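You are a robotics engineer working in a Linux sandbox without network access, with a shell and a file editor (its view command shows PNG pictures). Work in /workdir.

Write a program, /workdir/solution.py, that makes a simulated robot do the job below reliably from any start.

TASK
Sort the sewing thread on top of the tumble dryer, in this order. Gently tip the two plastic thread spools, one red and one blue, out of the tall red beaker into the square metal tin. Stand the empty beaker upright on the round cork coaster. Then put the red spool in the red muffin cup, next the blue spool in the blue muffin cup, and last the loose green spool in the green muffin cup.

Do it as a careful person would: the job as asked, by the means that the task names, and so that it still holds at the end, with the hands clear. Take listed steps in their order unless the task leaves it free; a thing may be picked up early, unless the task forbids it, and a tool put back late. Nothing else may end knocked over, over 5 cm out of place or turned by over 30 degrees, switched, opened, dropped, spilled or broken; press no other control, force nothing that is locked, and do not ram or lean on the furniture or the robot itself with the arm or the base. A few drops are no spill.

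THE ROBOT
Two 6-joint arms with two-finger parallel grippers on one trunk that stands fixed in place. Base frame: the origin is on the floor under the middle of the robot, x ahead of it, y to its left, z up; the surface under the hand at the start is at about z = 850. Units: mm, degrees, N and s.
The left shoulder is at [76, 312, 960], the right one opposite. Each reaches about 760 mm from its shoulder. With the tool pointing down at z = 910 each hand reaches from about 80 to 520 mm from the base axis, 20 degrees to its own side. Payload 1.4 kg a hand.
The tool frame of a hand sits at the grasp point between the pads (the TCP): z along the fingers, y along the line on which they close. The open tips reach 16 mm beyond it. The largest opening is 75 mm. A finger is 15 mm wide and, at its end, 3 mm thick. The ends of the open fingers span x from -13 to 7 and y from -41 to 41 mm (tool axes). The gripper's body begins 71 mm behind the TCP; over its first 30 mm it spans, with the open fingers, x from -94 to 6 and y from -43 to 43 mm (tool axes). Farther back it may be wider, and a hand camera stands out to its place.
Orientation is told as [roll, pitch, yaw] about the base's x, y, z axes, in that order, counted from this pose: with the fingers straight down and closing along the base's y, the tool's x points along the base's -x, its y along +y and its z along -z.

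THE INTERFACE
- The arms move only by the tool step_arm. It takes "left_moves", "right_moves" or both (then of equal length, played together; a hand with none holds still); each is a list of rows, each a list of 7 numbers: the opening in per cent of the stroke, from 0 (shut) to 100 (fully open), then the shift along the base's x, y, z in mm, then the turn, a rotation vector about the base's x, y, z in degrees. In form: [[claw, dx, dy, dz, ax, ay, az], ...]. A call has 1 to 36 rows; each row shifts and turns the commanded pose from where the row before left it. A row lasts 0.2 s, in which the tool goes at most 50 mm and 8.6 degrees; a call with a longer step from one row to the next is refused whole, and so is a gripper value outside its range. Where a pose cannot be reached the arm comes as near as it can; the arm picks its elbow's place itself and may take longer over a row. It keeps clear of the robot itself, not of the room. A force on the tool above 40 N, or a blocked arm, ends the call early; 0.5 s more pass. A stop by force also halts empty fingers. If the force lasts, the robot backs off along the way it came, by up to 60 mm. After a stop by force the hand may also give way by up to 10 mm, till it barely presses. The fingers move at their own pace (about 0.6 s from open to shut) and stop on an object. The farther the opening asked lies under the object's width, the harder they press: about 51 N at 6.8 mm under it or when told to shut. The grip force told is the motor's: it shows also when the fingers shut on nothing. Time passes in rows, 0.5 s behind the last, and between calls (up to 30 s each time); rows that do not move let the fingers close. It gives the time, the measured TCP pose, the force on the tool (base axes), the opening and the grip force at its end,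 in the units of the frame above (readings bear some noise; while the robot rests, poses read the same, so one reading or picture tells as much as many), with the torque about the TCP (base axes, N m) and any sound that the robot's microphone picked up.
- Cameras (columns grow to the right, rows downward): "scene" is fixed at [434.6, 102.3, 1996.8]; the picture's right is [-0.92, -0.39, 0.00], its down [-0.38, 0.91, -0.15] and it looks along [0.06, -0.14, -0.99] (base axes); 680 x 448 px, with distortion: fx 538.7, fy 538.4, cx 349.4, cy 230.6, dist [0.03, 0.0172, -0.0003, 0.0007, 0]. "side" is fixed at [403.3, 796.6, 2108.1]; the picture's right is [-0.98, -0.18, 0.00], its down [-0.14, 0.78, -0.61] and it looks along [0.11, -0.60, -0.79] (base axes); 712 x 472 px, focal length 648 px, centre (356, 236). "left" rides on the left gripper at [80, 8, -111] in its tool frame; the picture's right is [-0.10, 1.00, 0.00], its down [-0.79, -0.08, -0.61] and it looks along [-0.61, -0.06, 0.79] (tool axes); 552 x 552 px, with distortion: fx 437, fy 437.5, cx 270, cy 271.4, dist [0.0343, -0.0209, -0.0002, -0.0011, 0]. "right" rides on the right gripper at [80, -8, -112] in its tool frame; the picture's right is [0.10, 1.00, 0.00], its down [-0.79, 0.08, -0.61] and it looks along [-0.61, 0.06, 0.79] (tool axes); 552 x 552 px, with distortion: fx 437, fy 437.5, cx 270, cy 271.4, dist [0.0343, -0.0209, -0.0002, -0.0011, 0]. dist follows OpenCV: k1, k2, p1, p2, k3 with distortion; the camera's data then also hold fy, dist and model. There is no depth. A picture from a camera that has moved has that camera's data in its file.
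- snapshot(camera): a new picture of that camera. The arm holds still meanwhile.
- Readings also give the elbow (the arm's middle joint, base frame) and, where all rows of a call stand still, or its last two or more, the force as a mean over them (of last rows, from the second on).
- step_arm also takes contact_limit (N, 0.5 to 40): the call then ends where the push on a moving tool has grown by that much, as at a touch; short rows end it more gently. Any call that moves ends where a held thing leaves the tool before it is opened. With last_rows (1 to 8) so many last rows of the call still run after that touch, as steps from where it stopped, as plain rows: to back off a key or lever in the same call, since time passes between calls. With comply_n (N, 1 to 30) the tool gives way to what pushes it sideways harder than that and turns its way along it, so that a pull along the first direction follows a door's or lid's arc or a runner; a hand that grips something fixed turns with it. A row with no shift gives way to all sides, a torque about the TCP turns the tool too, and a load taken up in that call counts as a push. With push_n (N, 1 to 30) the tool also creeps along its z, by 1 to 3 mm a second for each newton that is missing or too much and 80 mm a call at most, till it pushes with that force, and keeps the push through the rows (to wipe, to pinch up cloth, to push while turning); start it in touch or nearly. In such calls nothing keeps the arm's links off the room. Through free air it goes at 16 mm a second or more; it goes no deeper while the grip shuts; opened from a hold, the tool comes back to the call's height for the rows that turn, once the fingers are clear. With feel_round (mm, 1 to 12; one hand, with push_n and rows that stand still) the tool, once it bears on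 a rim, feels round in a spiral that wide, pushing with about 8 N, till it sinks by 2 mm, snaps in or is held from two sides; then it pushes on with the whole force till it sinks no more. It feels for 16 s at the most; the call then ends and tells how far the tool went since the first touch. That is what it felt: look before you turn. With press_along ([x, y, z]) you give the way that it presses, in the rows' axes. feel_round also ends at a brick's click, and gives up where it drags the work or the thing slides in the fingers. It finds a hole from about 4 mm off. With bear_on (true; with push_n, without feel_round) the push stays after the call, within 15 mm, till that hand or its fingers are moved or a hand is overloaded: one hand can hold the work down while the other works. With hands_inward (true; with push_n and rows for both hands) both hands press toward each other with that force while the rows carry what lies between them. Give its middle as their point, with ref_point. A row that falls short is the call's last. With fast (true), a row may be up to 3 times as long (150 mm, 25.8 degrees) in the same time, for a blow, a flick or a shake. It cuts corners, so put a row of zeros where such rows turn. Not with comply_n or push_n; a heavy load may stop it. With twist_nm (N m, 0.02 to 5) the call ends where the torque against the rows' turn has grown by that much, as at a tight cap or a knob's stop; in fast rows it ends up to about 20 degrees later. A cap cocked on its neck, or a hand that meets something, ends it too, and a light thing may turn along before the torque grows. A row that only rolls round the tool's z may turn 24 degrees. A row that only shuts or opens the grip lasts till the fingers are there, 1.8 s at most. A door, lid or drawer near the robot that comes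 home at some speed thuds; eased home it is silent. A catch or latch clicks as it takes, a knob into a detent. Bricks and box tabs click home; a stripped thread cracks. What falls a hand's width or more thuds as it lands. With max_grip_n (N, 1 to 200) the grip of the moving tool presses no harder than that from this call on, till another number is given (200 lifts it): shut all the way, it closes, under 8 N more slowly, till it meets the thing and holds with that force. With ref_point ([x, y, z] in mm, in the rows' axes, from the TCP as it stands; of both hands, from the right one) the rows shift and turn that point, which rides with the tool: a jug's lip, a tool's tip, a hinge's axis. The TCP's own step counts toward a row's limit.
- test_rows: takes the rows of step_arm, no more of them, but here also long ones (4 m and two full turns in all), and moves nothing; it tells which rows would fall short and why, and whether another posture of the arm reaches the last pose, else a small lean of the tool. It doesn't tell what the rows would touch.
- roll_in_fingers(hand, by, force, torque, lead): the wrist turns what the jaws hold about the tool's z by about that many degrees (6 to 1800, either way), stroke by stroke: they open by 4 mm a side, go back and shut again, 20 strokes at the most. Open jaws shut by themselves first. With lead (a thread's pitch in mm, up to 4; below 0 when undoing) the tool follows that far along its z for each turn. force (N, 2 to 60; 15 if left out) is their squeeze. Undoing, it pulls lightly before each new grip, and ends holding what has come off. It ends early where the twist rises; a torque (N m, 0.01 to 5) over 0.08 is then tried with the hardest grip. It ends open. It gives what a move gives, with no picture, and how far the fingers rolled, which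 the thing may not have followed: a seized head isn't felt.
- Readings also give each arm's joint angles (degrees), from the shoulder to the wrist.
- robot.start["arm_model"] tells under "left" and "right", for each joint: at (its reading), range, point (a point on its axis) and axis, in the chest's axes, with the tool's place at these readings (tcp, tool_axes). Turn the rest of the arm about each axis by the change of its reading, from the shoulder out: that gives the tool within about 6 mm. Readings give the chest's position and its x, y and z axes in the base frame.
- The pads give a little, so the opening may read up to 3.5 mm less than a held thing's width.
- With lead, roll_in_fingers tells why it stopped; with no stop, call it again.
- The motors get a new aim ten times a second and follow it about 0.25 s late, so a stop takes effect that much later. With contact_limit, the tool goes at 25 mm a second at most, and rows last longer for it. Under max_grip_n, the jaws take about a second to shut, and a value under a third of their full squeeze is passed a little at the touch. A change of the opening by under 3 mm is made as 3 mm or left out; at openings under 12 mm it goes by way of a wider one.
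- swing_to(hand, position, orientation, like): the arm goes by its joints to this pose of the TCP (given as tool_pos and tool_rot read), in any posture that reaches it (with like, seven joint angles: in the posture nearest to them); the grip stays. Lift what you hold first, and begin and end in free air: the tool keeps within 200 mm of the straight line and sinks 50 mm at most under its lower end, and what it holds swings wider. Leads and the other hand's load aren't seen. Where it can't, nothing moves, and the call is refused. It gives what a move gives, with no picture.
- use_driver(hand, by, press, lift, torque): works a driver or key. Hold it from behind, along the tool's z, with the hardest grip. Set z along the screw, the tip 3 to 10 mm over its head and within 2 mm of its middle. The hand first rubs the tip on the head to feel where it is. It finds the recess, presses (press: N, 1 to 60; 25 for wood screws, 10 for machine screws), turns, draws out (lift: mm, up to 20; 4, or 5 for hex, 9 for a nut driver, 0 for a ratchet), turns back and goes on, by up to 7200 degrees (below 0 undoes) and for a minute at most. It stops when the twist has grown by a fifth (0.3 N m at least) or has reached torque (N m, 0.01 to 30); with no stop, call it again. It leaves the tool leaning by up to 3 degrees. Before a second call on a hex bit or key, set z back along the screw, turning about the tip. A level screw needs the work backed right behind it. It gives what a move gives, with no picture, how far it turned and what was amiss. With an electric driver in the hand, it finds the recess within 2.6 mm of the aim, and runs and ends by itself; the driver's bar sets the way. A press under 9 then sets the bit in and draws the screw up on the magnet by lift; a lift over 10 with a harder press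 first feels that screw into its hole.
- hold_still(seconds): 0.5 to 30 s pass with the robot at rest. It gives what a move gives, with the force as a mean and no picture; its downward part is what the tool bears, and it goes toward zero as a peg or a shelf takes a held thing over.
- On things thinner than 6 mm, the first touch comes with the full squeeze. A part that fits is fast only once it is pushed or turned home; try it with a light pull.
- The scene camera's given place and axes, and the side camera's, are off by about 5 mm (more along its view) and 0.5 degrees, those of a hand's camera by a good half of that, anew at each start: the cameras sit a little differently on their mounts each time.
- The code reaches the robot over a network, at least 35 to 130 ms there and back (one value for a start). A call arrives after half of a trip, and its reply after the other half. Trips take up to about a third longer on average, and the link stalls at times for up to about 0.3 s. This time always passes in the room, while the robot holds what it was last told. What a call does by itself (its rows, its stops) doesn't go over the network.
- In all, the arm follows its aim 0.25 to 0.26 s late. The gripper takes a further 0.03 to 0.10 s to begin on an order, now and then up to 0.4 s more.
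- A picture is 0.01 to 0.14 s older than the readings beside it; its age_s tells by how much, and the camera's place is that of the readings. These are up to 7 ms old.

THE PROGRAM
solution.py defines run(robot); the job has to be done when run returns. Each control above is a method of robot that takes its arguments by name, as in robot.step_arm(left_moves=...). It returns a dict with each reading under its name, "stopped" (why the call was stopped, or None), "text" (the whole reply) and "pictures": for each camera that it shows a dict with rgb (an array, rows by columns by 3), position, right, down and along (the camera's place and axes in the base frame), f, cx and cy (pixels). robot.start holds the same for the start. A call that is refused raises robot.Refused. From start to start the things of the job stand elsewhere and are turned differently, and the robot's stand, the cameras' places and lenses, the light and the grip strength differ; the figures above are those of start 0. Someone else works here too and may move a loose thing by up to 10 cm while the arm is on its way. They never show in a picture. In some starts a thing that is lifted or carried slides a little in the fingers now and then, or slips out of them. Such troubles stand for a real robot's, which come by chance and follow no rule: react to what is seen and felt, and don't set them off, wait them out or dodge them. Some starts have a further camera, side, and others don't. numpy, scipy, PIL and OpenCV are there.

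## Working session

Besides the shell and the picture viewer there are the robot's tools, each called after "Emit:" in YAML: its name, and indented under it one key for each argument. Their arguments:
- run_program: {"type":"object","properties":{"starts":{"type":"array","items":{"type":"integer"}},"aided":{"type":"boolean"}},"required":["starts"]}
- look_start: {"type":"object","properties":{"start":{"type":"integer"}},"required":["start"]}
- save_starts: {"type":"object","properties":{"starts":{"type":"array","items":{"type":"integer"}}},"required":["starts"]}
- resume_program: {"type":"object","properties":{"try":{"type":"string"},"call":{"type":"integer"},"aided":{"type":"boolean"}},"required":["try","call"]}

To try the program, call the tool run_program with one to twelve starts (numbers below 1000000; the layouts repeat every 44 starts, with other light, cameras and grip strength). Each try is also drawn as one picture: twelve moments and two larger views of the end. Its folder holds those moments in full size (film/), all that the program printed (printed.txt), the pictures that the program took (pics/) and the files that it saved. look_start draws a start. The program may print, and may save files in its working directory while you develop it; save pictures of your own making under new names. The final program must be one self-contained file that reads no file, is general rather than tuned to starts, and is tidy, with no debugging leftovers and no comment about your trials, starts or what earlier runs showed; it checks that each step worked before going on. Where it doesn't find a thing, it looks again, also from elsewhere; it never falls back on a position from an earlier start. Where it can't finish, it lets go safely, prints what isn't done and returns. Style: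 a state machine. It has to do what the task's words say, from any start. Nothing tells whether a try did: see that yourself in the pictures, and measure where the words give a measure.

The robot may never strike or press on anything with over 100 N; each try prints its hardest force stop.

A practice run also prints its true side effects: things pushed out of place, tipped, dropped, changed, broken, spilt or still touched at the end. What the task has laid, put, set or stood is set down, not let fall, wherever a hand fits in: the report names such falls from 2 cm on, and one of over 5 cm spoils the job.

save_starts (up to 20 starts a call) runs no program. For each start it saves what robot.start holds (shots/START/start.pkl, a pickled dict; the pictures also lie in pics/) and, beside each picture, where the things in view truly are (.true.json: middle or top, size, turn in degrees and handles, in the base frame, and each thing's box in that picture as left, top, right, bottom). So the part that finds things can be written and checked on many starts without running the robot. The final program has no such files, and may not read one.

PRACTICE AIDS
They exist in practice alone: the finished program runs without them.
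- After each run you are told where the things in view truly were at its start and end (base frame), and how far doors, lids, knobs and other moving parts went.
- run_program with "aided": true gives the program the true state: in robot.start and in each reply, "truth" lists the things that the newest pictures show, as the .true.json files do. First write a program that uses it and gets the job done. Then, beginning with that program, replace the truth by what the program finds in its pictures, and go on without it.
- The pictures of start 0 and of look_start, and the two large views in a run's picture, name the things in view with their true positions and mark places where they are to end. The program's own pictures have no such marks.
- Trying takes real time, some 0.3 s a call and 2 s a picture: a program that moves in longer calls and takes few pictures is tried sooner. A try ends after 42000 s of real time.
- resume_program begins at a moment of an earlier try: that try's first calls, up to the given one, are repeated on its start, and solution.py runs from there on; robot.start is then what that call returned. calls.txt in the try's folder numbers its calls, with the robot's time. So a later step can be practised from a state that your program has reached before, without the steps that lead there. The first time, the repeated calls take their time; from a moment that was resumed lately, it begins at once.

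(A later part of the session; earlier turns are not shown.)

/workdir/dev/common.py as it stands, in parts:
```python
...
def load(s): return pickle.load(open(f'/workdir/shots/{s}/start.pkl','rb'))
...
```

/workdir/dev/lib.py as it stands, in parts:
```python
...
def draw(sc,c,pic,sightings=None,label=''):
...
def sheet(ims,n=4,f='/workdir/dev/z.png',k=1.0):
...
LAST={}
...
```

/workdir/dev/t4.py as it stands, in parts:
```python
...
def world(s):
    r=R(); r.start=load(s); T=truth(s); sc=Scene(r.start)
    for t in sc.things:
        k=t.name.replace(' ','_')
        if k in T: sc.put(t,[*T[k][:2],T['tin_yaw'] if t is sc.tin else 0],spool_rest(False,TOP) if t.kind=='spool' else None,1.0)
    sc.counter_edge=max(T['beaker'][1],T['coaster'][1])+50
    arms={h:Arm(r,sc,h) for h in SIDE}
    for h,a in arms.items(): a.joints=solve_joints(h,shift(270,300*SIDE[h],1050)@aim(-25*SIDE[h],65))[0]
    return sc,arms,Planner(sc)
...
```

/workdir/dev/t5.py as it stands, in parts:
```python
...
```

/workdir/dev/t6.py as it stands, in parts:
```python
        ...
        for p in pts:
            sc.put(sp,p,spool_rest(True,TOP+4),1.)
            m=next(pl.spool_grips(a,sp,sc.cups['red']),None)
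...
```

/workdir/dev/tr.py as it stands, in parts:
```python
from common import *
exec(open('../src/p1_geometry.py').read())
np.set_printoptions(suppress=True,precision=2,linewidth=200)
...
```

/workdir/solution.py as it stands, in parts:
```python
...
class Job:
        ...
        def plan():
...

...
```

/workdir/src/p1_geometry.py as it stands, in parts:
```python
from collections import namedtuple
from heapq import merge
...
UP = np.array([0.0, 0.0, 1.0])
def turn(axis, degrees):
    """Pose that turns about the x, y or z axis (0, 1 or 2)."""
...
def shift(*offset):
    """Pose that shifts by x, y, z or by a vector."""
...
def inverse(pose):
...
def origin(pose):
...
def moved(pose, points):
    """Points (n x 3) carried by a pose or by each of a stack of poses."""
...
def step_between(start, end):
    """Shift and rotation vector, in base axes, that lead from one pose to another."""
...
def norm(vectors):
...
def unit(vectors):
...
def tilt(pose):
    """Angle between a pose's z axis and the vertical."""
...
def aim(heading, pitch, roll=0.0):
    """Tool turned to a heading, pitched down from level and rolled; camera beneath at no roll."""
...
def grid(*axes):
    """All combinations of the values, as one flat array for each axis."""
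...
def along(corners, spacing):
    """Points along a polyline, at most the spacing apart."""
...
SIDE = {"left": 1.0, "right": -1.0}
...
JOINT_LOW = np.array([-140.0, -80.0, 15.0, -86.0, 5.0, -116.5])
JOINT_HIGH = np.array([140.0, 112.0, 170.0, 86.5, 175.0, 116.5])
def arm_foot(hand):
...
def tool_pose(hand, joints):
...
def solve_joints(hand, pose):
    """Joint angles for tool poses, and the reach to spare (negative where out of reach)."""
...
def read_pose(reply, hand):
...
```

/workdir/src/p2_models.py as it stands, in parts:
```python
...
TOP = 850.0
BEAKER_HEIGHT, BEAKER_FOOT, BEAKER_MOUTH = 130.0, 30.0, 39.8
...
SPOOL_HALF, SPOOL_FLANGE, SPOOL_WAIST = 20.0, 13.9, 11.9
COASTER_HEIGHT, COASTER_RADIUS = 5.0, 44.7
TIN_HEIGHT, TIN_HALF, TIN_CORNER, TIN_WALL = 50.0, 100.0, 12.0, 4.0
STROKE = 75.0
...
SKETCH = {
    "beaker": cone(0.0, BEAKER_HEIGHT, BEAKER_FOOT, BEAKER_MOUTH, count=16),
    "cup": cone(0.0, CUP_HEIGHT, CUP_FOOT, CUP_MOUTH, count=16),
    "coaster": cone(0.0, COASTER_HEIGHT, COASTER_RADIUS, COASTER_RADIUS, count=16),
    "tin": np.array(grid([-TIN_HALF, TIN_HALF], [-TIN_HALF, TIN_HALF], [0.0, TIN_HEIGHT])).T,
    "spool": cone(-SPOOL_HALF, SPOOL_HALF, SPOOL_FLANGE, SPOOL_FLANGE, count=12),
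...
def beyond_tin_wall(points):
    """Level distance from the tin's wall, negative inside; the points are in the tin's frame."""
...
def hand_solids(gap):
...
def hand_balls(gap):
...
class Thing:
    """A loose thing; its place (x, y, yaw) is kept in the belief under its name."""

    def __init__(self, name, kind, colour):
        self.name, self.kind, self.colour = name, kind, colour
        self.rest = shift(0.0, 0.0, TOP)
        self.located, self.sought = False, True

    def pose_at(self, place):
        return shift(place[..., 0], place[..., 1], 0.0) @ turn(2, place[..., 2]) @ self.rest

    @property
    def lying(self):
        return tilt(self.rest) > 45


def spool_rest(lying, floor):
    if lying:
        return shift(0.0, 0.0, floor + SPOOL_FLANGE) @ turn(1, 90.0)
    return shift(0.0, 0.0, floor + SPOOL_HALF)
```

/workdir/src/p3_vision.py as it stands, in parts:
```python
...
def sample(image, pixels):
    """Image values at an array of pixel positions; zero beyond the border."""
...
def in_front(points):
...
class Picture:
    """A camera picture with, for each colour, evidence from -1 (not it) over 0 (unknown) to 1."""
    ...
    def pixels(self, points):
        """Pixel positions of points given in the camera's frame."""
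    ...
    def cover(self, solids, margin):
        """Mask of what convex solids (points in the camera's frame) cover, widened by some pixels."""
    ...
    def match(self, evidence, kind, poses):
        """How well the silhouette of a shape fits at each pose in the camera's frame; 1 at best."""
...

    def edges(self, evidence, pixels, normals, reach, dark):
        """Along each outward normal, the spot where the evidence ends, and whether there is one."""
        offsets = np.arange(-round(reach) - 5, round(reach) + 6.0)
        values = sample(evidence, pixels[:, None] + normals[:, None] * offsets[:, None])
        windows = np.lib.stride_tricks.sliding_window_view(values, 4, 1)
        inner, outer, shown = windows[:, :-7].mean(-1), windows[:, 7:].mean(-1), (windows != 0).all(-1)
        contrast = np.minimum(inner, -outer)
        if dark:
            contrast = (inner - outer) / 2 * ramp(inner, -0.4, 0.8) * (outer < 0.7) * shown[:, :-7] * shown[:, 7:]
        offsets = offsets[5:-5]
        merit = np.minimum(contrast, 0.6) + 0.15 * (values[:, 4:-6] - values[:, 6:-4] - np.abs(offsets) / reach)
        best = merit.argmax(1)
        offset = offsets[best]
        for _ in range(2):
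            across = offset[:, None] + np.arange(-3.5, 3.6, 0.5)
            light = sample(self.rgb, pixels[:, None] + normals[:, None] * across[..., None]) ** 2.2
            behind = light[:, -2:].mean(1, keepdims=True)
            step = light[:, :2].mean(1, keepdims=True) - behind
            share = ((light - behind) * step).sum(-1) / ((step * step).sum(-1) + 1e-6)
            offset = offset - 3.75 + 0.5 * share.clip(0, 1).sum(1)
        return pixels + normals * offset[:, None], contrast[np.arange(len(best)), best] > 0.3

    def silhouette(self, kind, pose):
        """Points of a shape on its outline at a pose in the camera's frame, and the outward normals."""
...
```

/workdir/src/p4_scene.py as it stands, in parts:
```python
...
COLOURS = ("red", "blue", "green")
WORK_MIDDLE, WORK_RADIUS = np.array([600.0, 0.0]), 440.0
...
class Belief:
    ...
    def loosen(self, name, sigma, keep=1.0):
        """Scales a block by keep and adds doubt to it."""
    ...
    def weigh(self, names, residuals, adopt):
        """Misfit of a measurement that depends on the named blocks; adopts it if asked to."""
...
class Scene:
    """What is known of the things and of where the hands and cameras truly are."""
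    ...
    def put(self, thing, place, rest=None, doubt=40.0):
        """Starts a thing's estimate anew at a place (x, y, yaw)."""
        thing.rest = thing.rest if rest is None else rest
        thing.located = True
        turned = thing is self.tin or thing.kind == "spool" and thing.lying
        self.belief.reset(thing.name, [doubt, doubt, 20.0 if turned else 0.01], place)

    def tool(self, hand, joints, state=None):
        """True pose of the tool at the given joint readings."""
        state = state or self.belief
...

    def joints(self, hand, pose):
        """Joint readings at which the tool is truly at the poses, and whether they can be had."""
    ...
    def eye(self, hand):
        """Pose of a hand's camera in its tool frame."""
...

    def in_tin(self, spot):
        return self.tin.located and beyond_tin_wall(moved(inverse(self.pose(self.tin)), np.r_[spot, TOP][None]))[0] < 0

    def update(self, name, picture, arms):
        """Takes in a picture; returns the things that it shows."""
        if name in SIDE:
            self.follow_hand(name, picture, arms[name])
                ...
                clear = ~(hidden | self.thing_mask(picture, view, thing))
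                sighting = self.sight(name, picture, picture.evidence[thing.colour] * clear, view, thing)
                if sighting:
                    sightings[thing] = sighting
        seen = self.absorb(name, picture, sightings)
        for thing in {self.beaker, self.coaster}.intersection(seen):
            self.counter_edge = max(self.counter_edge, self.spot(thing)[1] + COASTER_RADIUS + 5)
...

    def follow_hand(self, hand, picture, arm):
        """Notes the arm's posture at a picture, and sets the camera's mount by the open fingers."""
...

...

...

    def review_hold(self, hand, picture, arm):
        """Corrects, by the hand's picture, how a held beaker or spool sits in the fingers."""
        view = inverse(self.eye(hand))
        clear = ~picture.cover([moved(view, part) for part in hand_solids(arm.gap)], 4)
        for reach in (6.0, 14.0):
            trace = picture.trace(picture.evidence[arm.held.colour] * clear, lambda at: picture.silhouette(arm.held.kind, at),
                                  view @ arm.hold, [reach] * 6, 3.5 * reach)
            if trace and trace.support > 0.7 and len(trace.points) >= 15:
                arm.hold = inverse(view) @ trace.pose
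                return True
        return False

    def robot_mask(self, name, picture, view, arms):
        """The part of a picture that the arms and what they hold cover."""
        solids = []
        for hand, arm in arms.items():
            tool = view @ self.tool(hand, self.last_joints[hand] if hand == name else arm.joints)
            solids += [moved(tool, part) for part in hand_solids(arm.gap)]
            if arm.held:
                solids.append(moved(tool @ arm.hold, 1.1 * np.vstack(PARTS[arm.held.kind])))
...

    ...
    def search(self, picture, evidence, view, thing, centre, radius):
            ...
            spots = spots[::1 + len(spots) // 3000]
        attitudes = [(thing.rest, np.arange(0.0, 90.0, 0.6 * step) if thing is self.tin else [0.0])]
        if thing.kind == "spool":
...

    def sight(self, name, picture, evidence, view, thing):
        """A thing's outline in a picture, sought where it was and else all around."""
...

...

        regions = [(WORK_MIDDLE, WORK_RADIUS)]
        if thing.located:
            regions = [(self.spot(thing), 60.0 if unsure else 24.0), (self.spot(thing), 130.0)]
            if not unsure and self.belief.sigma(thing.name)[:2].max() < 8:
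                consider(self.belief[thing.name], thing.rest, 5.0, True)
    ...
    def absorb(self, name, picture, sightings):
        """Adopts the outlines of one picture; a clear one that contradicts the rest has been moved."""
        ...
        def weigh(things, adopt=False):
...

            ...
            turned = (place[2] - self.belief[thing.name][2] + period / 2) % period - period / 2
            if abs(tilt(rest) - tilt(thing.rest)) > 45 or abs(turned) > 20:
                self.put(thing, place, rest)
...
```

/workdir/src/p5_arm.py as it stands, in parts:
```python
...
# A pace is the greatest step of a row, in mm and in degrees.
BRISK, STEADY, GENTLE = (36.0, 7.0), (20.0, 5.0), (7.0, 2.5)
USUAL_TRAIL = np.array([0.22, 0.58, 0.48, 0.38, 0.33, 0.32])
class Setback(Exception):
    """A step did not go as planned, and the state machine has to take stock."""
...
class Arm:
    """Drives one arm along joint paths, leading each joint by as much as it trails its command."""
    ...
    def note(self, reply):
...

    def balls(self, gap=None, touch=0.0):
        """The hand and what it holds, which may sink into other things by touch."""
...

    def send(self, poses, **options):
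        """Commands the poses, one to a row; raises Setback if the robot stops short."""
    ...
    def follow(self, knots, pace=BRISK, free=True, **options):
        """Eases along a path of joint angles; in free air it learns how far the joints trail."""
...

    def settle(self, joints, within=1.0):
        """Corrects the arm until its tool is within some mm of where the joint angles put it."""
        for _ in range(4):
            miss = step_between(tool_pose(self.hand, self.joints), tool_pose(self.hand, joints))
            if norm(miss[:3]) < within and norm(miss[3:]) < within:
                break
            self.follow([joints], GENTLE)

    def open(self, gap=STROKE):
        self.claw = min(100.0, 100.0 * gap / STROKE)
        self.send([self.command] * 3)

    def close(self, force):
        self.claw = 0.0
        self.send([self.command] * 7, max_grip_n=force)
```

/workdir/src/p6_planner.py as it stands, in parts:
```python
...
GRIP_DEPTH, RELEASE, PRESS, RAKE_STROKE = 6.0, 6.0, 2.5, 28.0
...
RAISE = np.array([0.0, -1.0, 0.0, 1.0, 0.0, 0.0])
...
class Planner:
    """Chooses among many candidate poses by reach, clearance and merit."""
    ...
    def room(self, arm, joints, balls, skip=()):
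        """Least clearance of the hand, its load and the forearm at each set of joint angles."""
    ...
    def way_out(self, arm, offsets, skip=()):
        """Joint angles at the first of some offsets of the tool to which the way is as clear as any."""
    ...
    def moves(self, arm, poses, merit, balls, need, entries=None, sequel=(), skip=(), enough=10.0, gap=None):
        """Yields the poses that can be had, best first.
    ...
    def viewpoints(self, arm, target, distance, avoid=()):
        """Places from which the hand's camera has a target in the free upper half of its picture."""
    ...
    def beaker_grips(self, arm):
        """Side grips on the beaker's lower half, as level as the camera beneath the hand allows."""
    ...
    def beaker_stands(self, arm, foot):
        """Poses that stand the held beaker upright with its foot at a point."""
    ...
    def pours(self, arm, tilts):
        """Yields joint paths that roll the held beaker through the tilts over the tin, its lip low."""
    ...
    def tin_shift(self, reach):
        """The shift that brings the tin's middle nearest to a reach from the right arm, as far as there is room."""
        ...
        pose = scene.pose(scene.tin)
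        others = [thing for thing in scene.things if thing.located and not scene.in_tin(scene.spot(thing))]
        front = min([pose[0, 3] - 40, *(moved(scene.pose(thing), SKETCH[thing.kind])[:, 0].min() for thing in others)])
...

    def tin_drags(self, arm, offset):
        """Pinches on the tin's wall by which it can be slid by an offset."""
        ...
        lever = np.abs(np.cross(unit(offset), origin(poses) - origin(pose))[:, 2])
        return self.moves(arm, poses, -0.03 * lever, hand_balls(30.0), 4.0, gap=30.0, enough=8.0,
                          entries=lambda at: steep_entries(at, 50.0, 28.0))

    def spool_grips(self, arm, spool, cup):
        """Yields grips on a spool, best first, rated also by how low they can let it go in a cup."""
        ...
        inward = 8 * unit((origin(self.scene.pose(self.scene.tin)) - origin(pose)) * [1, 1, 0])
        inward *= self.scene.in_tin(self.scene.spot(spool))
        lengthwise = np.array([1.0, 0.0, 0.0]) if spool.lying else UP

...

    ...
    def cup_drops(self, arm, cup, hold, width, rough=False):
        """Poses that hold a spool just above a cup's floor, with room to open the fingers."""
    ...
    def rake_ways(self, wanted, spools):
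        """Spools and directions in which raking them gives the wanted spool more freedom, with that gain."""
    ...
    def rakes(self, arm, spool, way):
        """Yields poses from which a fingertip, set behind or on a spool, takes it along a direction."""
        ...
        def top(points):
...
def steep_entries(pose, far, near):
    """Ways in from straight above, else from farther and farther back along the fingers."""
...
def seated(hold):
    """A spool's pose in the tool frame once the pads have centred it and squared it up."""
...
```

```bash
cd /workdir && python3 - <<'E'
def sub(f,a,b,c=1):
    s=open(f).read(); assert a in s,(f,a); open(f,'w').write(s.replace(a,b,c))
f='src/p2_models.py'
sub(f,'''        self.located, self.sought = False, True
''','''        self.located, self.missing, self.sought = False, False, True
        self.hint = None
''')
sub(f,'''    """A loose thing; its place (x, y, yaw) is kept in the belief under its name."""''','''    """A loose thing; once located, its place (x, y, yaw) is kept in the belief under its name."""''')
f='src/p4_scene.py'
sub(f,'''        thing.located = True
''','''        thing.located, thing.missing = True, False
''')
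sub(f,'''    def tool(self, hand, joints, state=None):''','''    def lose(self, thing, hint):
        """Forgets a thing's place; it will be sought round the hint first."""
        thing.located, thing.sought, thing.hint = False, True, np.array(hint[:2])

    def slide(self, thing, offset, doubt):
        self.put(thing, self.belief[thing.name] + np.r_[offset[:2], 0.0], doubt=doubt)

    def tool(self, hand, joints, state=None):''')
sub(f,'''    def in_tin(self, spot):
        return self.tin.located and beyond_tin_wall(moved(inverse(self.pose(self.tin)), np.r_[spot, TOP][None]))[0] < 0
''','''    def floor(self, spots):
        """Height of what a spool would lie on at some spots."""
        if not self.tin.located:
            return np.full(len(spots), TOP)
        local = moved(inverse(self.pose(self.tin)), np.c_[spots, np.zeros(len(spots))])
        return TOP + TIN_WALL * (beyond_tin_wall(local) < 0)

    def in_tin(self, thing):
        return thing.located and self.floor(self.spot(thing)[None])[0] > TOP
''')
sub(f,'''                sighting = self.sight(name, picture, picture.evidence[thing.colour] * clear, view, thing)
                if sighting:
                    sightings[thing] = sighting
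        seen = self.absorb(name, picture, sightings)
''','''                evidence = picture.evidence[thing.colour] * clear
                sighting = self.sight(name, picture, evidence, view, thing)
                if sighting:
                    sightings[thing] = sighting
                elif thing.located and thing is not self.tin:
                    thing.missing |= picture.lacks(evidence, thing.kind, view @ self.pose(thing))
        seen = self.absorb(name, picture, sightings)
        for thing in seen:
            thing.missing = False
            if thing.kind == "spool" and self.in_tin(thing):
                self.keep_inside(thing)
''')
sub(f,'''    def follow_hand(self''','''    def keep_inside(self, spool):
        """Moves the tin's estimate where a spool would otherwise reach into its wall."""
        def overlap(state):
            pose = inverse(self.tin.pose_at(state["tin"])) @ spool.pose_at(state[spool.name])
            return (beyond_tin_wall(moved(pose, SKETCH["spool"])).max(-1, keepdims=True) + TIN_WALL).clip(0)

        if 0.5 < overlap(self.belief)[0] < 9.0:
            self.belief.loosen("tin", [2.0, 2.0, 0.3])
            self.belief.weigh(["tin", spool.name], lambda state: 4 * overlap(state), adopt=True)

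    def follow_hand(self''')
s=open(f).read()
a=s.index('    def review_hold'); b=s.index('    def robot_mask')
s=s[:a]+'''    def review_hold(self, hand, picture, arm):
        """Corrects a hold that has clearly slid or swung between the pads; False if nothing is there."""
        view, kind = inverse(self.eye(hand)), arm.held.kind
        evidence = picture.evidence[arm.held.colour] * ~picture.cover([moved(view, part) for part in hand_solids(arm.gap)], 4)

        def outline(tool):
            points, normals = picture.silhouette(kind, tool @ arm.hold)
            return moved(arm.hold, points), normals

        for reach in (5.0, 12.0):
            trace = picture.trace(evidence, outline, view, [reach, 0.7, reach, 0.7, 1.5 * reach, 0.7], 3.5 * reach)
            if trace and trace.support > 0.7 and len(trace.points) >= 15:
                hold = inverse(view) @ trace.pose @ arm.hold
                if norm(moved(hold, SKETCH[kind]) - moved(arm.hold, SKETCH[kind])).max() > 5.0:
                    arm.hold = hold
                return True
        return not picture.lacks(evidence, kind, view @ arm.hold)

'''+s[b:]
a=s.index('        attitudes = [(thing.rest'); b=s.index('    def sight(self')
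s=s[:a]+'''        attitudes, floors = [(thing.rest, np.arange(0.0, 90.0, 0.6 * step) if thing is self.tin else [0.0])], 0 * spots[:, 0]
        if thing.kind == "spool":
            attitudes = [(spool_rest(False), [0.0]), (spool_rest(True), np.arange(0.0, 180.0, 15.0))]
            floors = self.floor(spots)
        results = []
        for rest, yaws in attitudes if len(spots) else []:
            scores = np.array([picture.match(evidence, thing.kind, view @ shift(*spots.T, floors) @ turn(2, yaw) @ rest)
                               for yaw in yaws])
            row, column = np.unravel_index(scores.argmax(), scores.shape)
            results.append((scores[row, column], np.r_[spots[column], yaws[row]], shift(floors[column] * UP) @ rest))
        return sorted(results, key=lambda result: -result[0])

'''+s[b:]
open(f,'w').write(s)
sub(f,'''        regions = [(WORK_MIDDLE, WORK_RADIUS)]
        if thing.located:
            regions = [(self.spot(thing), 60.0 if unsure else 24.0), (self.spot(thing), 130.0)]
''','''        regions = [(WORK_MIDDLE, WORK_RADIUS)] if thing.missing or not thing.located else []
        if not thing.located and thing.hint is not None:
            regions.insert(0, (thing.hint, 130.0))
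        if thing.located:
            regions[:0] = [(self.spot(thing), 60.0 if unsure else 24.0), (self.spot(thing), 130.0)]
''')
sub(f,"if abs(tilt(rest) - tilt(thing.rest)) > 45 or abs(turned) > 20:","if np.abs(rest - thing.rest).max() > 0.5 or abs(turned) > 20:")
sub('src/p2_models.py','''def spool_rest(lying, floor):
    if lying:
        return shift(0.0, 0.0, floor + SPOOL_FLANGE) @ turn(1, 90.0)
    return shift(0.0, 0.0, floor + SPOOL_HALF)''','''def spool_rest(lying):
    return shift(SPOOL_FLANGE * UP) @ turn(1, 90.0) if lying else shift(SPOOL_HALF * UP)''')
sub('src/p3_vision.py','''    def edges(self''','''    def lacks(self, evidence, kind, pose):
        """Whether the picture plainly shows something else where a shape should be."""
        middle = SKETCH[kind].mean(0)
        points = moved(pose, middle + np.vstack([share * (SKETCH[kind] - middle) for share in (0.3, 0.7)]))
        values = sample(evidence, self.pixels(points)[:, None])[:, 0] * in_front(points)
        return (values < -0.5).mean() > 0.5 and (values > 0.3).mean() < 0.2

    def edges(self''')
f='src/p6_planner.py'
sub(f,"not scene.in_tin(scene.spot(thing))]","not scene.in_tin(thing)]")
sub(f,"inward *= self.scene.in_tin(self.scene.spot(spool))","inward *= self.scene.in_tin(spool)")
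sub(f,'''        return self.moves(arm, poses, -0.03 * lever, hand_balls(30.0), 4.0, gap=30.0, enough=8.0,
                          entries=lambda at: steep_entries(at, 50.0, 28.0))
''','''        for move in self.moves(arm, poses, -0.03 * lever, hand_balls(30.0), 4.0, gap=30.0, enough=8.0,
                               entries=lambda at: steep_entries(at, 50.0, 28.0)):
            path, possible = self.scene.joints(arm.hand, shift(along([0 * UP, offset], 12.0)) @ move.pose)
            riders = [thing for thing in self.scene.things if self.scene.in_tin(thing)]
            if possible.all() and self.room(arm, path, hand_balls(0.0), riders).min() > 3.0:
                yield move._replace(sequel=path)
''')
sub('src/p1_geometry.py','from collections import namedtuple','from collections import Counter, namedtuple')
f='src/p5_arm.py'
sub(f,'''    def open(self, gap=STROKE):
        self.claw = min(100.0, 100.0 * gap / STROKE)
        self.send([self.command] * 3)

    def close(self, force):
        self.claw = 0.0
        self.send([self.command] * 7, max_grip_n=force)''','''    def open(self, gap=STROKE):
        self.claw = min(100.0, 100.0 * gap / STROKE)
        self.send([self.command] * 2)

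    def close(self, force):
        self.claw = 0.0
        self.send([self.command] * 5, max_grip_n=force)''')
sub('dev/t4.py','spool_rest(False,TOP)','shift(TOP*UP)@spool_rest(False)')
for g in ('dev/t5.py','dev/t6.py'): sub(g,'spool_rest(True,TOP+4)','shift(854*UP)@spool_rest(True)')
E
cat > src/p7_job.py <<'E'


# ----------------------------------------------------------------------------------------------
# The job
# ----------------------------------------------------------------------------------------------

GRIP_N = {"beaker": 25.0, "spool": 15.0, "tin": 40.0}
HELD_WIDTHS = {"beaker": [(56.0, 74.0)], "spool": [(18.0, 29.5), (34.0, 42.0)]}
POUR_TILTS = (124.0, 140.0, 156.0)
TIN_TOO_FAR, TIN_NEAR = 655.0, 585.0
SEARCH_SPOTS = np.array(grid([470.0, 690.0], [-260.0, 0.0, 240.0])).T
MOST_SETBACKS, MOST_RAKES = 14, 9


class Job:
    """The state machine. Each state is a method that does one step and returns the next state."""

    def __init__(self, robot):
        self.robot = robot
        self.scene = Scene(robot.start)
        self.planner = Planner(self.scene)
        self.arms = {hand: Arm(robot, self.scene, hand) for hand in SIDE}
        self.left, self.right = self.arms["left"], self.arms["right"]
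        self.fixed_cameras = [name for name in robot.start["pictures"] if name not in SIDE]
        self.poured, self.sorted = False, set()
        self.tin_offset = np.zeros(3)
        self.taken_by = {}
        self.count = Counter()

    def run(self):
        state = self.survey
        while state:
            try:
                state = state()
            except (Setback, self.robot.Refused) as trouble:
                print("Setback:", trouble)
                self.count["setbacks"] += 1
                if state != self.give_up:
                    state = self.recover if self.count["setbacks"] <= MOST_SETBACKS else self.give_up
                elif self.count["setbacks"] > MOST_SETBACKS + 4:
                    state = self.report

    # What is left to do ------------------------------------------------------------------------

    @property
    def colour(self):
        """The colour of the next spool to sort, or None."""
        return next((colour for colour in COLOURS if colour not in self.sorted), None)

    def beaker_is_home(self):
        scene = self.scene
        return (scene.beaker.located and scene.coaster.located and not scene.beaker.missing and self.left.held is None
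                and norm(scene.spot(scene.beaker) - scene.spot(scene.coaster)) < COASTER_RADIUS - BEAKER_FOOT - 2)

    # Looking -----------------------------------------------------------------------------------

    def look(self, camera):
        """Takes a picture and returns the things that it shows."""
        picture = Picture(self.robot.snapshot(camera=camera)["pictures"][camera])
        arm = self.arms.get(camera)
        if arm and arm.held and not self.scene.review_hold(camera, picture, arm):
            thing = arm.held
            self.drop_from_mind(arm)
            raise Setback(f"the {thing.name} is not in the hand")
        return self.scene.update(camera, picture, self.arms)

    def inspect(self, arm, target, distance, avoid=()):
        """Looks at a point with a hand's camera; returns the things seen."""
        for move in islice(self.planner.viewpoints(arm, target, distance, avoid), 10):
            if self.travel(arm, move.joints, None if arm.held else STROKE):
                return self.look(arm.hand)
        return []

    def examine(self, arm, thing, distance):
        """Looks at a thing from near by, and from elsewhere if that doesn't show it."""
        places = []
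        for _ in range(3):
            self.find(thing)
            if thing in self.inspect(arm, origin(self.scene.pose(thing)), distance, places):
                return
            places.append(origin(arm.pose @ self.scene.eye(arm.hand)))
        self.find(thing)

    def seek(self, thing, spots):
        """Looks for a thing with all cameras, then over each spot; returns whether it was seen."""
        for arm in self.arms.values():
            self.park(arm)
        if any(thing in self.look(name) for name in [*self.fixed_cameras, *SIDE]):
            return True
        for spot in spots:
            for arm in sorted(self.arms.values(), key=lambda arm: norm(spot - arm_foot(arm.hand)[:2])):
                if not arm.held and norm(spot - arm_foot(arm.hand)[:2]) < 780:
                    if thing in self.inspect(arm, np.r_[spot, TOP], 340.0):
                        return True
                    self.park(arm)
        return False

    def find(self, thing):
        """Makes sure that a thing's place is known."""
        if thing.located and not thing.missing:
            return
        last = self.scene.spot(thing) if thing.located else thing.hint
        spots = SEARCH_SPOTS if last is None else [last, *sorted(SEARCH_SPOTS, key=lambda spot: norm(spot - last))]
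        if not self.seek(thing, spots):
            self.count["setbacks"] += 3
            raise Setback(f"the {thing.name} is nowhere to be seen")

    def confirm(self, arm, thing):
        """Checks from where the hand is that a thing is still in its place, or finds it anew."""
        if not any(thing in self.look(name) for name in [arm.hand, *self.fixed_cameras]):
            self.find(thing)

    # Moving ------------------------------------------------------------------------------------

    def travel(self, arm, joints, gap=None):
        """Goes by a clear route, if there is one, and sets an empty hand's opening on the way."""
        other = self.right if arm is self.left else self.left
        if origin(tool_pose(arm.hand, joints))[0] > HOME[0] + 30:
            self.park(other)
        route = self.planner.route(arm, joints, max(arm.gap, gap or 0.0))
        if route is None:
            return False
        if gap is not None:
            arm.claw = 100.0 * gap / STROKE
        arm.follow(route, STEADY if arm.held else BRISK)
        return True

    def park(self, arm):
        """Takes a hand up and back to its own side, from where its camera overlooks the top."""
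        side = SIDE[arm.hand]
        home = solve_joints(arm.hand, shift(HOME * [1, side, 1]) @ aim(-25.0 * side, 45.0 if arm.held else 66.0))[0]
        if not arm.is_at(home) and not self.travel(arm, home, None if arm.held else STROKE):
            arm.follow([np.clip(arm.joints + 20 * RAISE, JOINT_LOW, JOINT_HIGH), home], STEADY)

    def back_off(self, arm, length, skip=()):
        """Leaves a tight place upwards, or back along the fingers where that is clearer."""
        ways = [way[0] for way in steep_entries(arm.pose, length, 0.0)]
        arm.follow([self.planner.way_out(arm, ways, skip)], GENTLE)

    def line_up(self, arm, thing, plan):
        """Goes before the best move that plan() yields, until a look from there confirms it; None if none."""
        looked = False
        for _ in range(6):
            for move in islice(plan(), 10):
                lookout = self.planner.lookout(arm, move, thing)
                if looked and (arm.is_at(lookout) or arm.is_behind(move.way[0])):
                    if move.gap is not None and abs(move.gap - arm.gap) > 3:
                        arm.open(move.gap)
                    return move
                if self.travel(arm, lookout, move.gap):
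                    break
            else:
                return None
            arm.settle(lookout, 4.0)
            self.confirm(arm, thing)
            looked = True
        raise Setback(f"the place of the {thing.name} doesn't settle")

    def go_in(self, arm, move):
        """Follows a move's way in, truing the arm up before the last stretch; returns the height missed."""
        arm.follow(move.way[:1], GENTLE)
        arm.settle(move.way[0], 2.5)
        if len(move.way) > 1:
            arm.follow(move.way[1:], GENTLE)
        arm.settle(move.way[-1], 1.2)
        arm.follow([move.joints], GENTLE, free=move.room > 2)
        arm.settle(move.joints, 1.5, free=move.room > 2)
        return arm.pose[2, 3] - move.pose[2, 3]

    def take(self, arm, thing, move):
        """Goes in, grips and lifts a thing, checking by the fingers' gap and by sight that it is held."""
        if self.go_in(arm, move) > 5.0:
            raise Setback(f"something is in the way of the grip on the {thing.name}")
        arm.close(GRIP_N[thing.kind])
        hold = inverse(arm.pose) @ self.scene.pose(thing)
        if not self.has_width(arm, thing):
            raise Setback(f"the fingers missed the {thing.name}")
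        arm.held, arm.hold = thing, seated(hold) if thing.kind == "spool" else shift(0.0, -hold[1, 3], 0.0) @ hold
        self.taken_by[thing] = move
        self.back_off(arm, 30.0 if thing is self.scene.beaker else 50.0)
        self.check_hold(arm)
        self.look(arm.hand)

    def has_width(self, arm, thing):
        return any(low < arm.gap < high for low, high in HELD_WIDTHS[thing.kind])

    def check_hold(self, arm):
        if not self.has_width(arm, arm.held):
            raise Setback(f"the {arm.held.name} has slipped out of the fingers")

    def drop_from_mind(self, arm):
        self.scene.lose(arm.held, origin(arm.pose))
        arm.held = None

    def slide_tin(self, offset):
        """Pinches the tin's wall and slides it along the top; returns whether a hand could do so."""
        scene, tin = self.scene, self.scene.tin
        best = {arm: next(self.planner.tin_drags(arm, offset), None) for arm in self.arms.values() if not arm.held}
        arm = max((arm for arm in best if best[arm]), key=lambda arm: best[arm].merit, default=None)
        move = arm and self.line_up(arm, tin, lambda: self.planner.tin_drags(arm, offset))
        if not move:
            return False
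        if self.go_in(arm, move) > 8.0:
            raise Setback("something is in the way of the grip on the tin")
        start, riders = scene.spot(tin), [thing for thing in scene.things if scene.in_tin(thing)]
        arm.close(GRIP_N["tin"])
        gripped = origin(arm.pose)
        try:
            arm.follow(move.sequel, GENTLE, free=False)
            arm.settle(move.sequel[-1], 3.0, free=False)
        finally:
            self.tin_offset += (origin(arm.pose) - gripped) * [1, 1, 0]
            for thing in riders:
                scene.slide(thing, origin(arm.pose) - gripped, 7.0)
        expected = scene.spot(tin)
        arm.open(move.gap)
        self.back_off(arm, 50.0)
        self.park(arm)
        for name in [*self.fixed_cameras, *SIDE]:
            self.look(name)
        self.tin_offset[:2] += scene.spot(tin) - expected
        if norm(scene.spot(tin) - start) < 0.3 * norm(offset):
            raise Setback("the tin did not come along")
        return True

    # States ------------------------------------------------------------------------------------

    def survey(self):
        for name in self.fixed_cameras:
            self.scene.update(name, Picture(self.robot.start["pictures"][name]), self.arms)
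        for hand, arm in self.arms.items():
            self.scene.follow_hand(hand, Picture(self.robot.start["pictures"][hand]), arm)
            pose = read_pose(self.robot.start, hand)
            rises = np.linspace(0.0, max(TOP + 150.0 - pose[2, 3], 0.0), 6)[1:]
            arm.follow(solve_joints(hand, shift(rises[:, None] * UP) @ pose)[0], STEADY)
            self.park(arm)
        for name in [*self.fixed_cameras, *SIDE]:
            self.look(name)
        return self.take_stock

    def take_stock(self):
        """Makes sure that all places are known, and picks the first step that is still to be done."""
        scene = self.scene
        held = [arm.held for arm in self.arms.values()]
        for thing in scene.things:
            if thing.kind != "spool" and thing not in held:
                self.find(thing)
        if self.left.held:
            return self.stand_beaker if self.poured else self.pour
        if not self.poured:
            far = norm(scene.spot(scene.tin) - arm_foot("right")[:2]) > TIN_TOO_FAR
            return self.draw_tin if far and self.count["draws"] < 2 else self.take_beaker
        if self.right.held:
            return self.put_spool
        if not self.beaker_is_home():
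            return self.take_beaker
        if self.colour:
            return self.take_spool
        return self.return_tin if norm(self.tin_offset) > 20 and self.count["returns"] < 3 else self.finish

    def draw_tin(self):
        """Brings a far tin within reach; it is put back at the end."""
        self.count["draws"] += 1
        scene = self.scene
        offset = self.planner.tin_shift(min(TIN_NEAR, norm(scene.spot(scene.tin) - arm_foot("right")[:2]) - 50))
        if norm(offset) > 15:
            self.slide_tin(offset)
        return self.take_stock

    def take_beaker(self):
        arm, beaker = self.left, self.scene.beaker
        self.examine(arm, beaker, 330.0)
        move = self.line_up(arm, beaker, lambda: self.planner.beaker_grips(arm))
        if not move:
            raise Setback("there is no way to grip the beaker")
        self.take(arm, beaker, move)
        return self.take_stock

    def pour(self):
        """Tips the beaker over the tin with its lip low, and checks that both spools have come out."""
        arm, scene = self.left, self.scene
        steepest = POUR_TILTS[min(self.count["pours"], len(POUR_TILTS) - 1)]
        tilts = np.arange(40.0, steepest + 1, 4.0)
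        for _ in range(3):
            place, hold = scene.belief["tin"], arm.hold
            path = next((path for path in islice(self.planner.pours(arm, tilts), 10) if self.travel(arm, path[0])), None)
            if path is None:
                raise Setback("there is no way to tip the beaker over the tin")
            self.confirm(arm, scene.tin)
            if norm(scene.belief["tin"] - place) < 5 and arm.hold is hold:
                break
        else:
            raise Setback("the place of the tin doesn't settle")
        spools = [scene.spools["red"], scene.spools["blue"]]
        self.count["pours"] += 1
        arm.follow(path[tilts <= 96], (12.0, 4.0))
        arm.settle(path[tilts <= 96][-1], 2.0)
        arm.follow(path[tilts > 96], TIPPING)
        arm.open_time(1.0)
        self.back_off(arm, 50.0)
        for spool in spools:
            scene.lose(spool, scene.spot(scene.tin))
        self.check_hold(arm)
        self.poured = all(spool.located or self.seek(spool, [scene.spot(scene.tin)]) for spool in spools)
        if not self.poured and self.count["pours"] > len(POUR_TILTS):
            raise Setback("the spools don't come out of the beaker")
        return self.take_stock

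    def stand_beaker(self):
        arm, scene = self.left, self.scene
        move = self.line_up(arm, scene.coaster, lambda: self.planner.beaker_stands(
            arm, np.r_[scene.spot(scene.coaster), TOP + COASTER_HEIGHT]))
        if not move:
            raise Setback("there is no way to stand the beaker on the coaster")
        self.set_beaker_down(move, TOP + COASTER_HEIGHT)
        self.look(arm.hand)
        self.park(arm)
        self.confirm(arm, scene.beaker)
        if not self.beaker_is_home():
            raise Setback("the beaker is not in the middle of the coaster")
        return self.take_stock

    def set_beaker_down(self, move, height):
        arm, beaker = self.left, self.scene.beaker
        self.go_in(arm, move)
        arm.follow([self.scene.joints(arm.hand, shift(-2.0 * UP) @ move.pose)[0]], GENTLE, free=False)
        self.check_hold(arm)
        self.scene.put(beaker, [*origin(arm.pose @ arm.hold)[:2], 0.0], shift(height * UP), 4.0)
        arm.held = None
        arm.open(STROKE)
        back = [-65 * unit(arm.pose[:3, 2] * [1, 1, steep]) for steep in (0.5, 1.0)]
        arm.follow([self.planner.way_out(arm, back, [beaker])], GENTLE)

    def take_spool(self):
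        """Picks the next spool up, unless it first has to be freed from a wall or from the other."""
        arm, spool, cup = self.right, self.scene.spools[self.colour], self.scene.cups[self.colour]
        self.examine(arm, spool, 210.0)
        best = next(self.planner.spool_grips(arm, spool, cup), None)
        wanted = 1.0 - 2.0 * self.count[spool, "rakes"] if self.scene.in_tin(spool) else -np.inf
        if not best or best.merit < wanted:
            return self.free_spool
        move = self.line_up(arm, spool, lambda: self.planner.spool_grips(arm, spool, cup))
        if not move:
            return self.free_spool
        self.take(arm, spool, move)
        return self.put_spool

    def free_spool(self):
        """Rakes a spool, or the one in its way, into the open; else draws the tin nearer."""
        scene, wanted = self.scene, self.scene.spools[self.colour]
        self.count[wanted, "rakes"] += 1
        if self.count[wanted, "rakes"] > MOST_RAKES:
            raise Setback(f"the {wanted.name} can't be freed")
        near = [spool for spool in scene.spools.values() if spool.located and norm(scene.spot(spool) - scene.spot(wanted)) < 70]
        options = []
        for gain, spool, way in self.planner.rake_ways(wanted, near)[:3]:
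            for arm, bonus in ((self.right, 2.5), (self.left, 0.0)):
                move = next(self.planner.rakes(arm, spool, way), None)
                if move:
                    options.append((0.7 * gain + min(move.merit, 8.0) + bonus, arm, spool, way))
        if not options or self.count[wanted, "rakes"] % 4 == 0:
            return self.draw_tin if scene.in_tin(wanted) else self.take_spool
        _, arm, spool, way = max(options, key=lambda option: option[0])
        place = scene.spot(spool)
        move = self.line_up(arm, spool, lambda: self.planner.rakes(arm, spool, way) if norm(scene.spot(spool) - place) < 12 else [])
        if move:
            self.go_in(arm, move._replace(room=0.0))
            arm.follow(move.sequel[:1], RAKING, free=False)
            arm.follow(move.sequel[1:], GENTLE)
            scene.slide(spool, 0.6 * RAKE_STROKE * way, 15.0)
            scene.belief.loosen("tin", [3.0, 3.0, 2.0])
        return self.take_spool

    def put_spool(self):
        """Lowers the held spool into its cup, lets go, and checks that it lies nowhere else."""
        arm, scene, spool = self.right, self.scene, self.right.held
        cup, width = scene.cups[spool.colour], 2 * (SPOOL_FLANGE if arm.gap < 32 else SPOOL_HALF)
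        move = self.line_up(arm, cup, lambda: self.planner.cup_drops(arm, cup, arm.hold, width))
        if not move:
            raise Setback(f"there is no way to reach into the {cup.name}")
        self.go_in(arm, move)
        self.check_hold(arm)
        arm.held = None
        scene.lose(spool, scene.spot(cup))
        arm.open(width + RELEASE)
        arm.follow(move.way[::-1], GENTLE)
        self.inspect(arm, origin(scene.pose(cup)), 230.0)
        if spool.located:
            raise Setback(f"the {spool.name} has missed its cup")
        self.sorted.add(spool.colour)
        spool.sought = False
        return self.take_stock

    def return_tin(self):
        self.count["returns"] += 1
        if not any(self.slide_tin(-share * self.tin_offset) for share in (1.0, 0.85, 0.6)):
            raise Setback("there is no way to put the tin back")
        return self.take_stock

    def finish(self):
        """Takes the hands clear, and looks whether all that was done still holds."""
        for arm in self.arms.values():
            self.park(arm)
        for name in [*self.fixed_cameras, "left"]:
            self.look(name)
        return self.report if self.beaker_is_home() else self.take_stock

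    def recover(self):
        """Lets go of anything that isn't properly held, withdraws, and looks round."""
        for arm in self.arms.values():
            arm.open_time(0.5)
            if arm.held and not self.has_width(arm, arm.held):
                self.drop_from_mind(arm)
            if arm.pose[2, 3] < TOP + 130:
                if not arm.held:
                    arm.open(min(max(arm.gap + 8, 34.0), STROKE))
                self.back_off(arm, 60.0)
            self.park(arm)
        for thing in self.scene.things:
            if thing.located:
                self.scene.belief.loosen(thing.name, [3.0, 3.0, 0.0])
        for name in [*self.fixed_cameras, *SIDE]:
            self.look(name)
        return self.take_stock

    def give_up(self):
        """Sets down what is held where it was taken from, and takes the hands clear."""
        for arm in self.arms.values():
            if arm.held and self.has_width(arm, arm.held):
                move = self.taken_by[arm.held]
                self.travel(arm, self.scene.joints(arm.hand, shift(30 * UP) @ move.pose)[0])
                arm.follow([move.joints], GENTLE, free=False)
                arm.held = None
                arm.open(move.gap)
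                arm.follow(move.way[::-1], GENTLE)
            arm.held = None
            self.park(arm)
        return self.report

    def report(self):
        left = [] if self.poured else ["the spools are not tipped into the tin"]
        left += [] if self.beaker_is_home() else ["the beaker is not on the coaster"]
        left += [f"the {colour} spool is not in its cup" for colour in COLOURS if colour not in self.sorted]
        left += [] if norm(self.tin_offset) < 40 else ["the tin is not back in its place"]
        print("Not done: " + "; ".join(left) + "." if left else "Done.")


def run(robot):
    Job(robot).run()
E
sed -i 's/open_time/wait/' src/p7_job.py
python3 - <<'E'
def sub(f,a,b,c=1):
    s=open(f).read(); assert a in s,(f,a); open(f,'w').write(s.replace(a,b,c))
f='/workdir/src/p5_arm.py'
sub(f,'BRISK, STEADY, GENTLE = (36.0, 7.0), (20.0, 5.0), (7.0, 2.5)','BRISK, STEADY, GENTLE, RAKING, TIPPING = (36.0, 7.0), (20.0, 5.0), (7.0, 2.5), (4.0, 2.0), (4.0, 1.2)')
sub(f,'''    def balls(self''','''    def is_at(self, joints):
        miss = step_between(tool_pose(self.hand, self.joints), tool_pose(self.hand, joints))
        return norm(miss[:3]) < 16 and norm(miss[3:]) < 5

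    def is_behind(self, joints):
        """Whether the tool comes to the pose of the joint angles by going straight ahead."""
        miss = step_between(np.eye(4), inverse(tool_pose(self.hand, self.joints)) @ tool_pose(self.hand, joints))
        return norm(miss[:2]) < 14 and -10 < miss[2] < 110 and norm(miss[3:]) < 5

    def balls(self''')
sub(f,'''    def settle(self, joints, within=1.0):''','''    def settle(self, joints, within, free=True):''')
sub(f,'''        for _ in range(4):
            miss''','''        for _ in range(4 if free else 1):
            miss''')
sub(f,'''            self.follow([joints], GENTLE)
''','''            self.follow([joints], GENTLE, free)

    def wait(self, seconds):
        self.note(self.robot.hold_still(seconds=seconds))
''')
sub('/workdir/src/p7_job.py','SEARCH_SPOTS =','HOME = np.array([285.0, 300.0, TOP + 200.0])\nSEARCH_SPOTS =')
E
cat > dev/hooks.py <<'E'


# ---- development hooks ----
import pickle, time, copy, traceback
np.set_printoptions(suppress=True, precision=1, linewidth=200)
LOG = []
LINES = []
def say(*a):
    LINES.append(' '.join(str(x) for x in a))
    open('dev.txt', 'a').write(LINES[-1] + '\n')
_print = print
def print(*a):
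    _print(*a); say('PRINT', *a)
def things_of(T): return T['things'] if isinstance(T, dict) else T or []
class Recorder:
    def __init__(s, robot):
        s.r = robot; s.start = robot.start; s.Refused = robot.Refused; s.n = 0; s.truth = robot.start.get('truth'); s.last = robot.start; s.known = {}
        s.watch(s.truth)
    def watch(s, T):
        for t in things_of(T):
            if not any(k in t['name'] for k in ('spool', 'beaker', 'coaster', 'tin', 'muffin')): continue
            old = s.known.setdefault(t['name'], []); c = np.array(t['centre'])
            if not any(norm(c - o) < 3.5 for o in old):
                old.append(c)
                if s.n: say('      true', t['name'].split()[-1], c.astype(int), 'yaw', t.get('yaw'), 'tilt', t.get('tilt'))
    def __getattr__(s, name):
        def call(**kw):
            if s.n > 1500: raise RuntimeError('too long')
            r = getattr(s.r, name)(**kw); s.n += 1
            if r.get('truth') is not None: s.truth = r['truth']; s.watch(s.truth)
            if 'time_s' in r: s.last = r
            LOG.append(('call', s.n, name, kw, r))
            snd = [l[:150] for l in r.get('text', '').split('\n') if 'sound' in l.lower() or 'heard' in l.lower()]
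            if snd or r.get('stopped'): say('  #%d' % s.n, 'STOP' if r.get('stopped') else '', r.get('stopped') or '', *snd)
            return r
        return call
def state_of(sc, arms):
    return dict(belief=copy.deepcopy(sc.belief.__dict__), things={t.name: dict(t.__dict__) for t in sc.things},
                other=copy.deepcopy({k: getattr(sc, k) for k in ('mounts', 'last_joints', 'mount_known', 'counter_edge')}),
                arms={h: dict(copy.deepcopy({k: v for k, v in a.__dict__.items() if k not in ('robot', 'scene', 'held')}), held=a.held.name if a.held else None) for h, a in arms.items()})
SHORT = lambda t: ''.join(w[0] for w in t.name.split()) if ' ' in t.name else t.name[:3]
_look = Job.look
def look(self, camera):
    st = state_of(self.scene, self.arms); arm = self.arms.get(camera); seen = []
    if arm: pre, hold = arm.pose, arm.hold
    before = {t: self.scene.spot(t).copy() for t in self.scene.things if t.located}
    try: seen = _look(self, camera)
    finally: LOG.append(('look', self.robot.n, camera, st, state_of(self.scene, self.arms), [t.name for t in seen]))
    def d(t):
        mv = 99 if t not in before else norm(self.scene.spot(t) - before[t])
        return SHORT(t) + ('' if mv < 2.5 else ('+new' if t not in before else '+%.0f' % mv) + str(self.scene.belief[t.name].round().astype(int))) + ('S' if t.kind == 'spool' and t.colour != 'green' and not t.lying else '')
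    j = step_between(pre, arm.pose) if arm else np.zeros(6)
    say('  #%d %s:' % (self.robot.n, camera), *map(d, seen), *['MISSING-' + SHORT(t) for t in self.scene.things if t.missing], ('jump %s' % j[:3]) if norm(j[:3]) > 2 else '',
        ('hold %s' % step_between(hold, arm.hold)) if arm and arm.held and arm.hold is not hold else '')
    return seen
Job.look = look
_go = Job.go_in
def go_in(self, arm, m):
    n = self.robot.n; r = _go(self, arm, m); z = m.pose[:3, 2]
    say('  #%d in(%d)' % (self.robot.n, self.robot.n - n), origin(m.pose), 'head %.0f pitch %.0f lean %.0f' % (np.degrees(np.arctan2(z[1], z[0])), tilt(m.pose) - 90, np.degrees(np.arcsin(m.pose[2, 1]))),
        'gap', m.gap and round(m.gap), 'room %.1f merit %.1f' % (m.room, m.merit), 'miss', origin(arm.pose) - origin(m.pose)); return r
Job.go_in = go_in
_close = Arm.close
def close(self, force):
    _close(self, force); say('  #%d close gap %.1f force %s' % (self.robot.n, self.gap, self.robot.last[self.hand + '_finger_force']))
Arm.close = close
def _wrap(name):
    f = getattr(Job, name)
    def g(self):
        say('== %s #%d t=%s' % (name, self.robot.n, self.robot.last.get('time_s')))
        LOG.append(('state', self.robot.n, name, state_of(self.scene, self.arms), dict(poured=self.poured, sorted=set(self.sorted), tin_offset=self.tin_offset.copy())))
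        return f(self)
    setattr(Job, name, g)
for _n in 'draw_tin take_beaker pour stand_beaker take_spool free_spool put_spool return_tin finish recover give_up'.split(): _wrap(_n)
def run(robot):
    t0 = time.time(); rec = Recorder(robot)
    try:
        job = Job(rec); job.run()
    except Exception:
        say(traceback.format_exc()); _print(LINES[-1][-600:])
    finally:
        say('calls', rec.n, 'robot time', rec.last.get('time_s'), 'real %.0f' % (time.time() - t0), 'cpu %.0f' % time.process_time())
        _print(LINES[-1])
        pickle.dump((robot.start, LOG), open('log.pkl', 'wb'))
E
dev/build.sh dev; df -h /workdir | tail -1; rm -f dev/cal2.pkl dev/cal3.pkl dev/m_*.png
```

```text
1884 solution.py
/dev/vda        252G  2.3G   79G   3% /
```

```bash
cd /workdir/dev && cat > rp.py <<'E'
from lib import *
import sys,copy
class R: pass
def logof(run): return pickle.load(open(glob.glob(f'/workdir/runs/{run}*/log.pkl' if '_' not in run else f'/workdir/runs/{run}/log.pkl')[0],'rb'))
def restore(start,st):
    r=R(); r.start=start; sc=Scene(start); sc.belief.__dict__.update(copy.deepcopy(st['belief']))
    for t in sc.things: t.__dict__.update(st['things'][t.name])
    sc.__dict__.update(copy.deepcopy(st['other'])); arms={h:Arm(r,sc,h) for h in SIDE}
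    for h,a in arms.items():
        a.__dict__.update(copy.deepcopy(st['arms'][h])); a.held=next((t for t in sc.things if t.name==a.held),None)
    return sc,arms
def relook(start,L,n,pre=None):
    l=next(l for l in L if l[0]=='look' and l[1]==n); rep=next(c for c in L if c[0]=='call' and c[1]==n)[4]
    sc,arms=restore(start,l[3]); pic=Picture(rep['pictures'][l[2]])
    if pre: pre(sc)
    a=arms.get(l[2])
    if a and a.held:
        h=a.hold; ok=sc.review_hold(l[2],pic,a); print('   hold',ok,step_between(h,a.hold))
    seen=sc.update(l[2],pic,arms)
    print(n,l[2],[(t.name,sc.belief[t.name].round().tolist()) if t.kind=='spool' else t.name for t in seen],'odd',[t.name for t in LAST['s'] if t not in seen],'missing',[t.name for t in sc.things if t.missing])
    return sc,arms,pic,l[2]
if __name__=='__main__':
    start,L=logof(sys.argv[1]); ims=[]
    for n in map(int,sys.argv[2:]):
        sc,arms,pic,c=relook(start,L,n); ims.append(draw(sc,c,pic,LAST['s'],str(n)))
    sheet(ims,min(3,len(ims)),k=.85 if len(ims)>2 else 1)
E
python3 rp.py 006_start1 26 52 54 58 67
```

```text
   hold True [-1.9 -1.1  6.8 -0.1 -0.2  0. ]
26 left ['tin'] odd [] missing []
52 right ['red cup', 'blue cup', 'green cup', 'coaster', 'tin', ('green spool', [457.0, -262.0, -2.0])] odd [] missing []
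54 scene ['red cup', 'blue cup', 'green cup', 'coaster', 'tin', ('green spool', [457.0, -262.0, -2.0])] odd [] missing []
   hold True [0. 0. 0. 0. 0. 0.]
58 left [] odd [] missing []
67 left ['beaker', 'tin'] odd [] missing []
```

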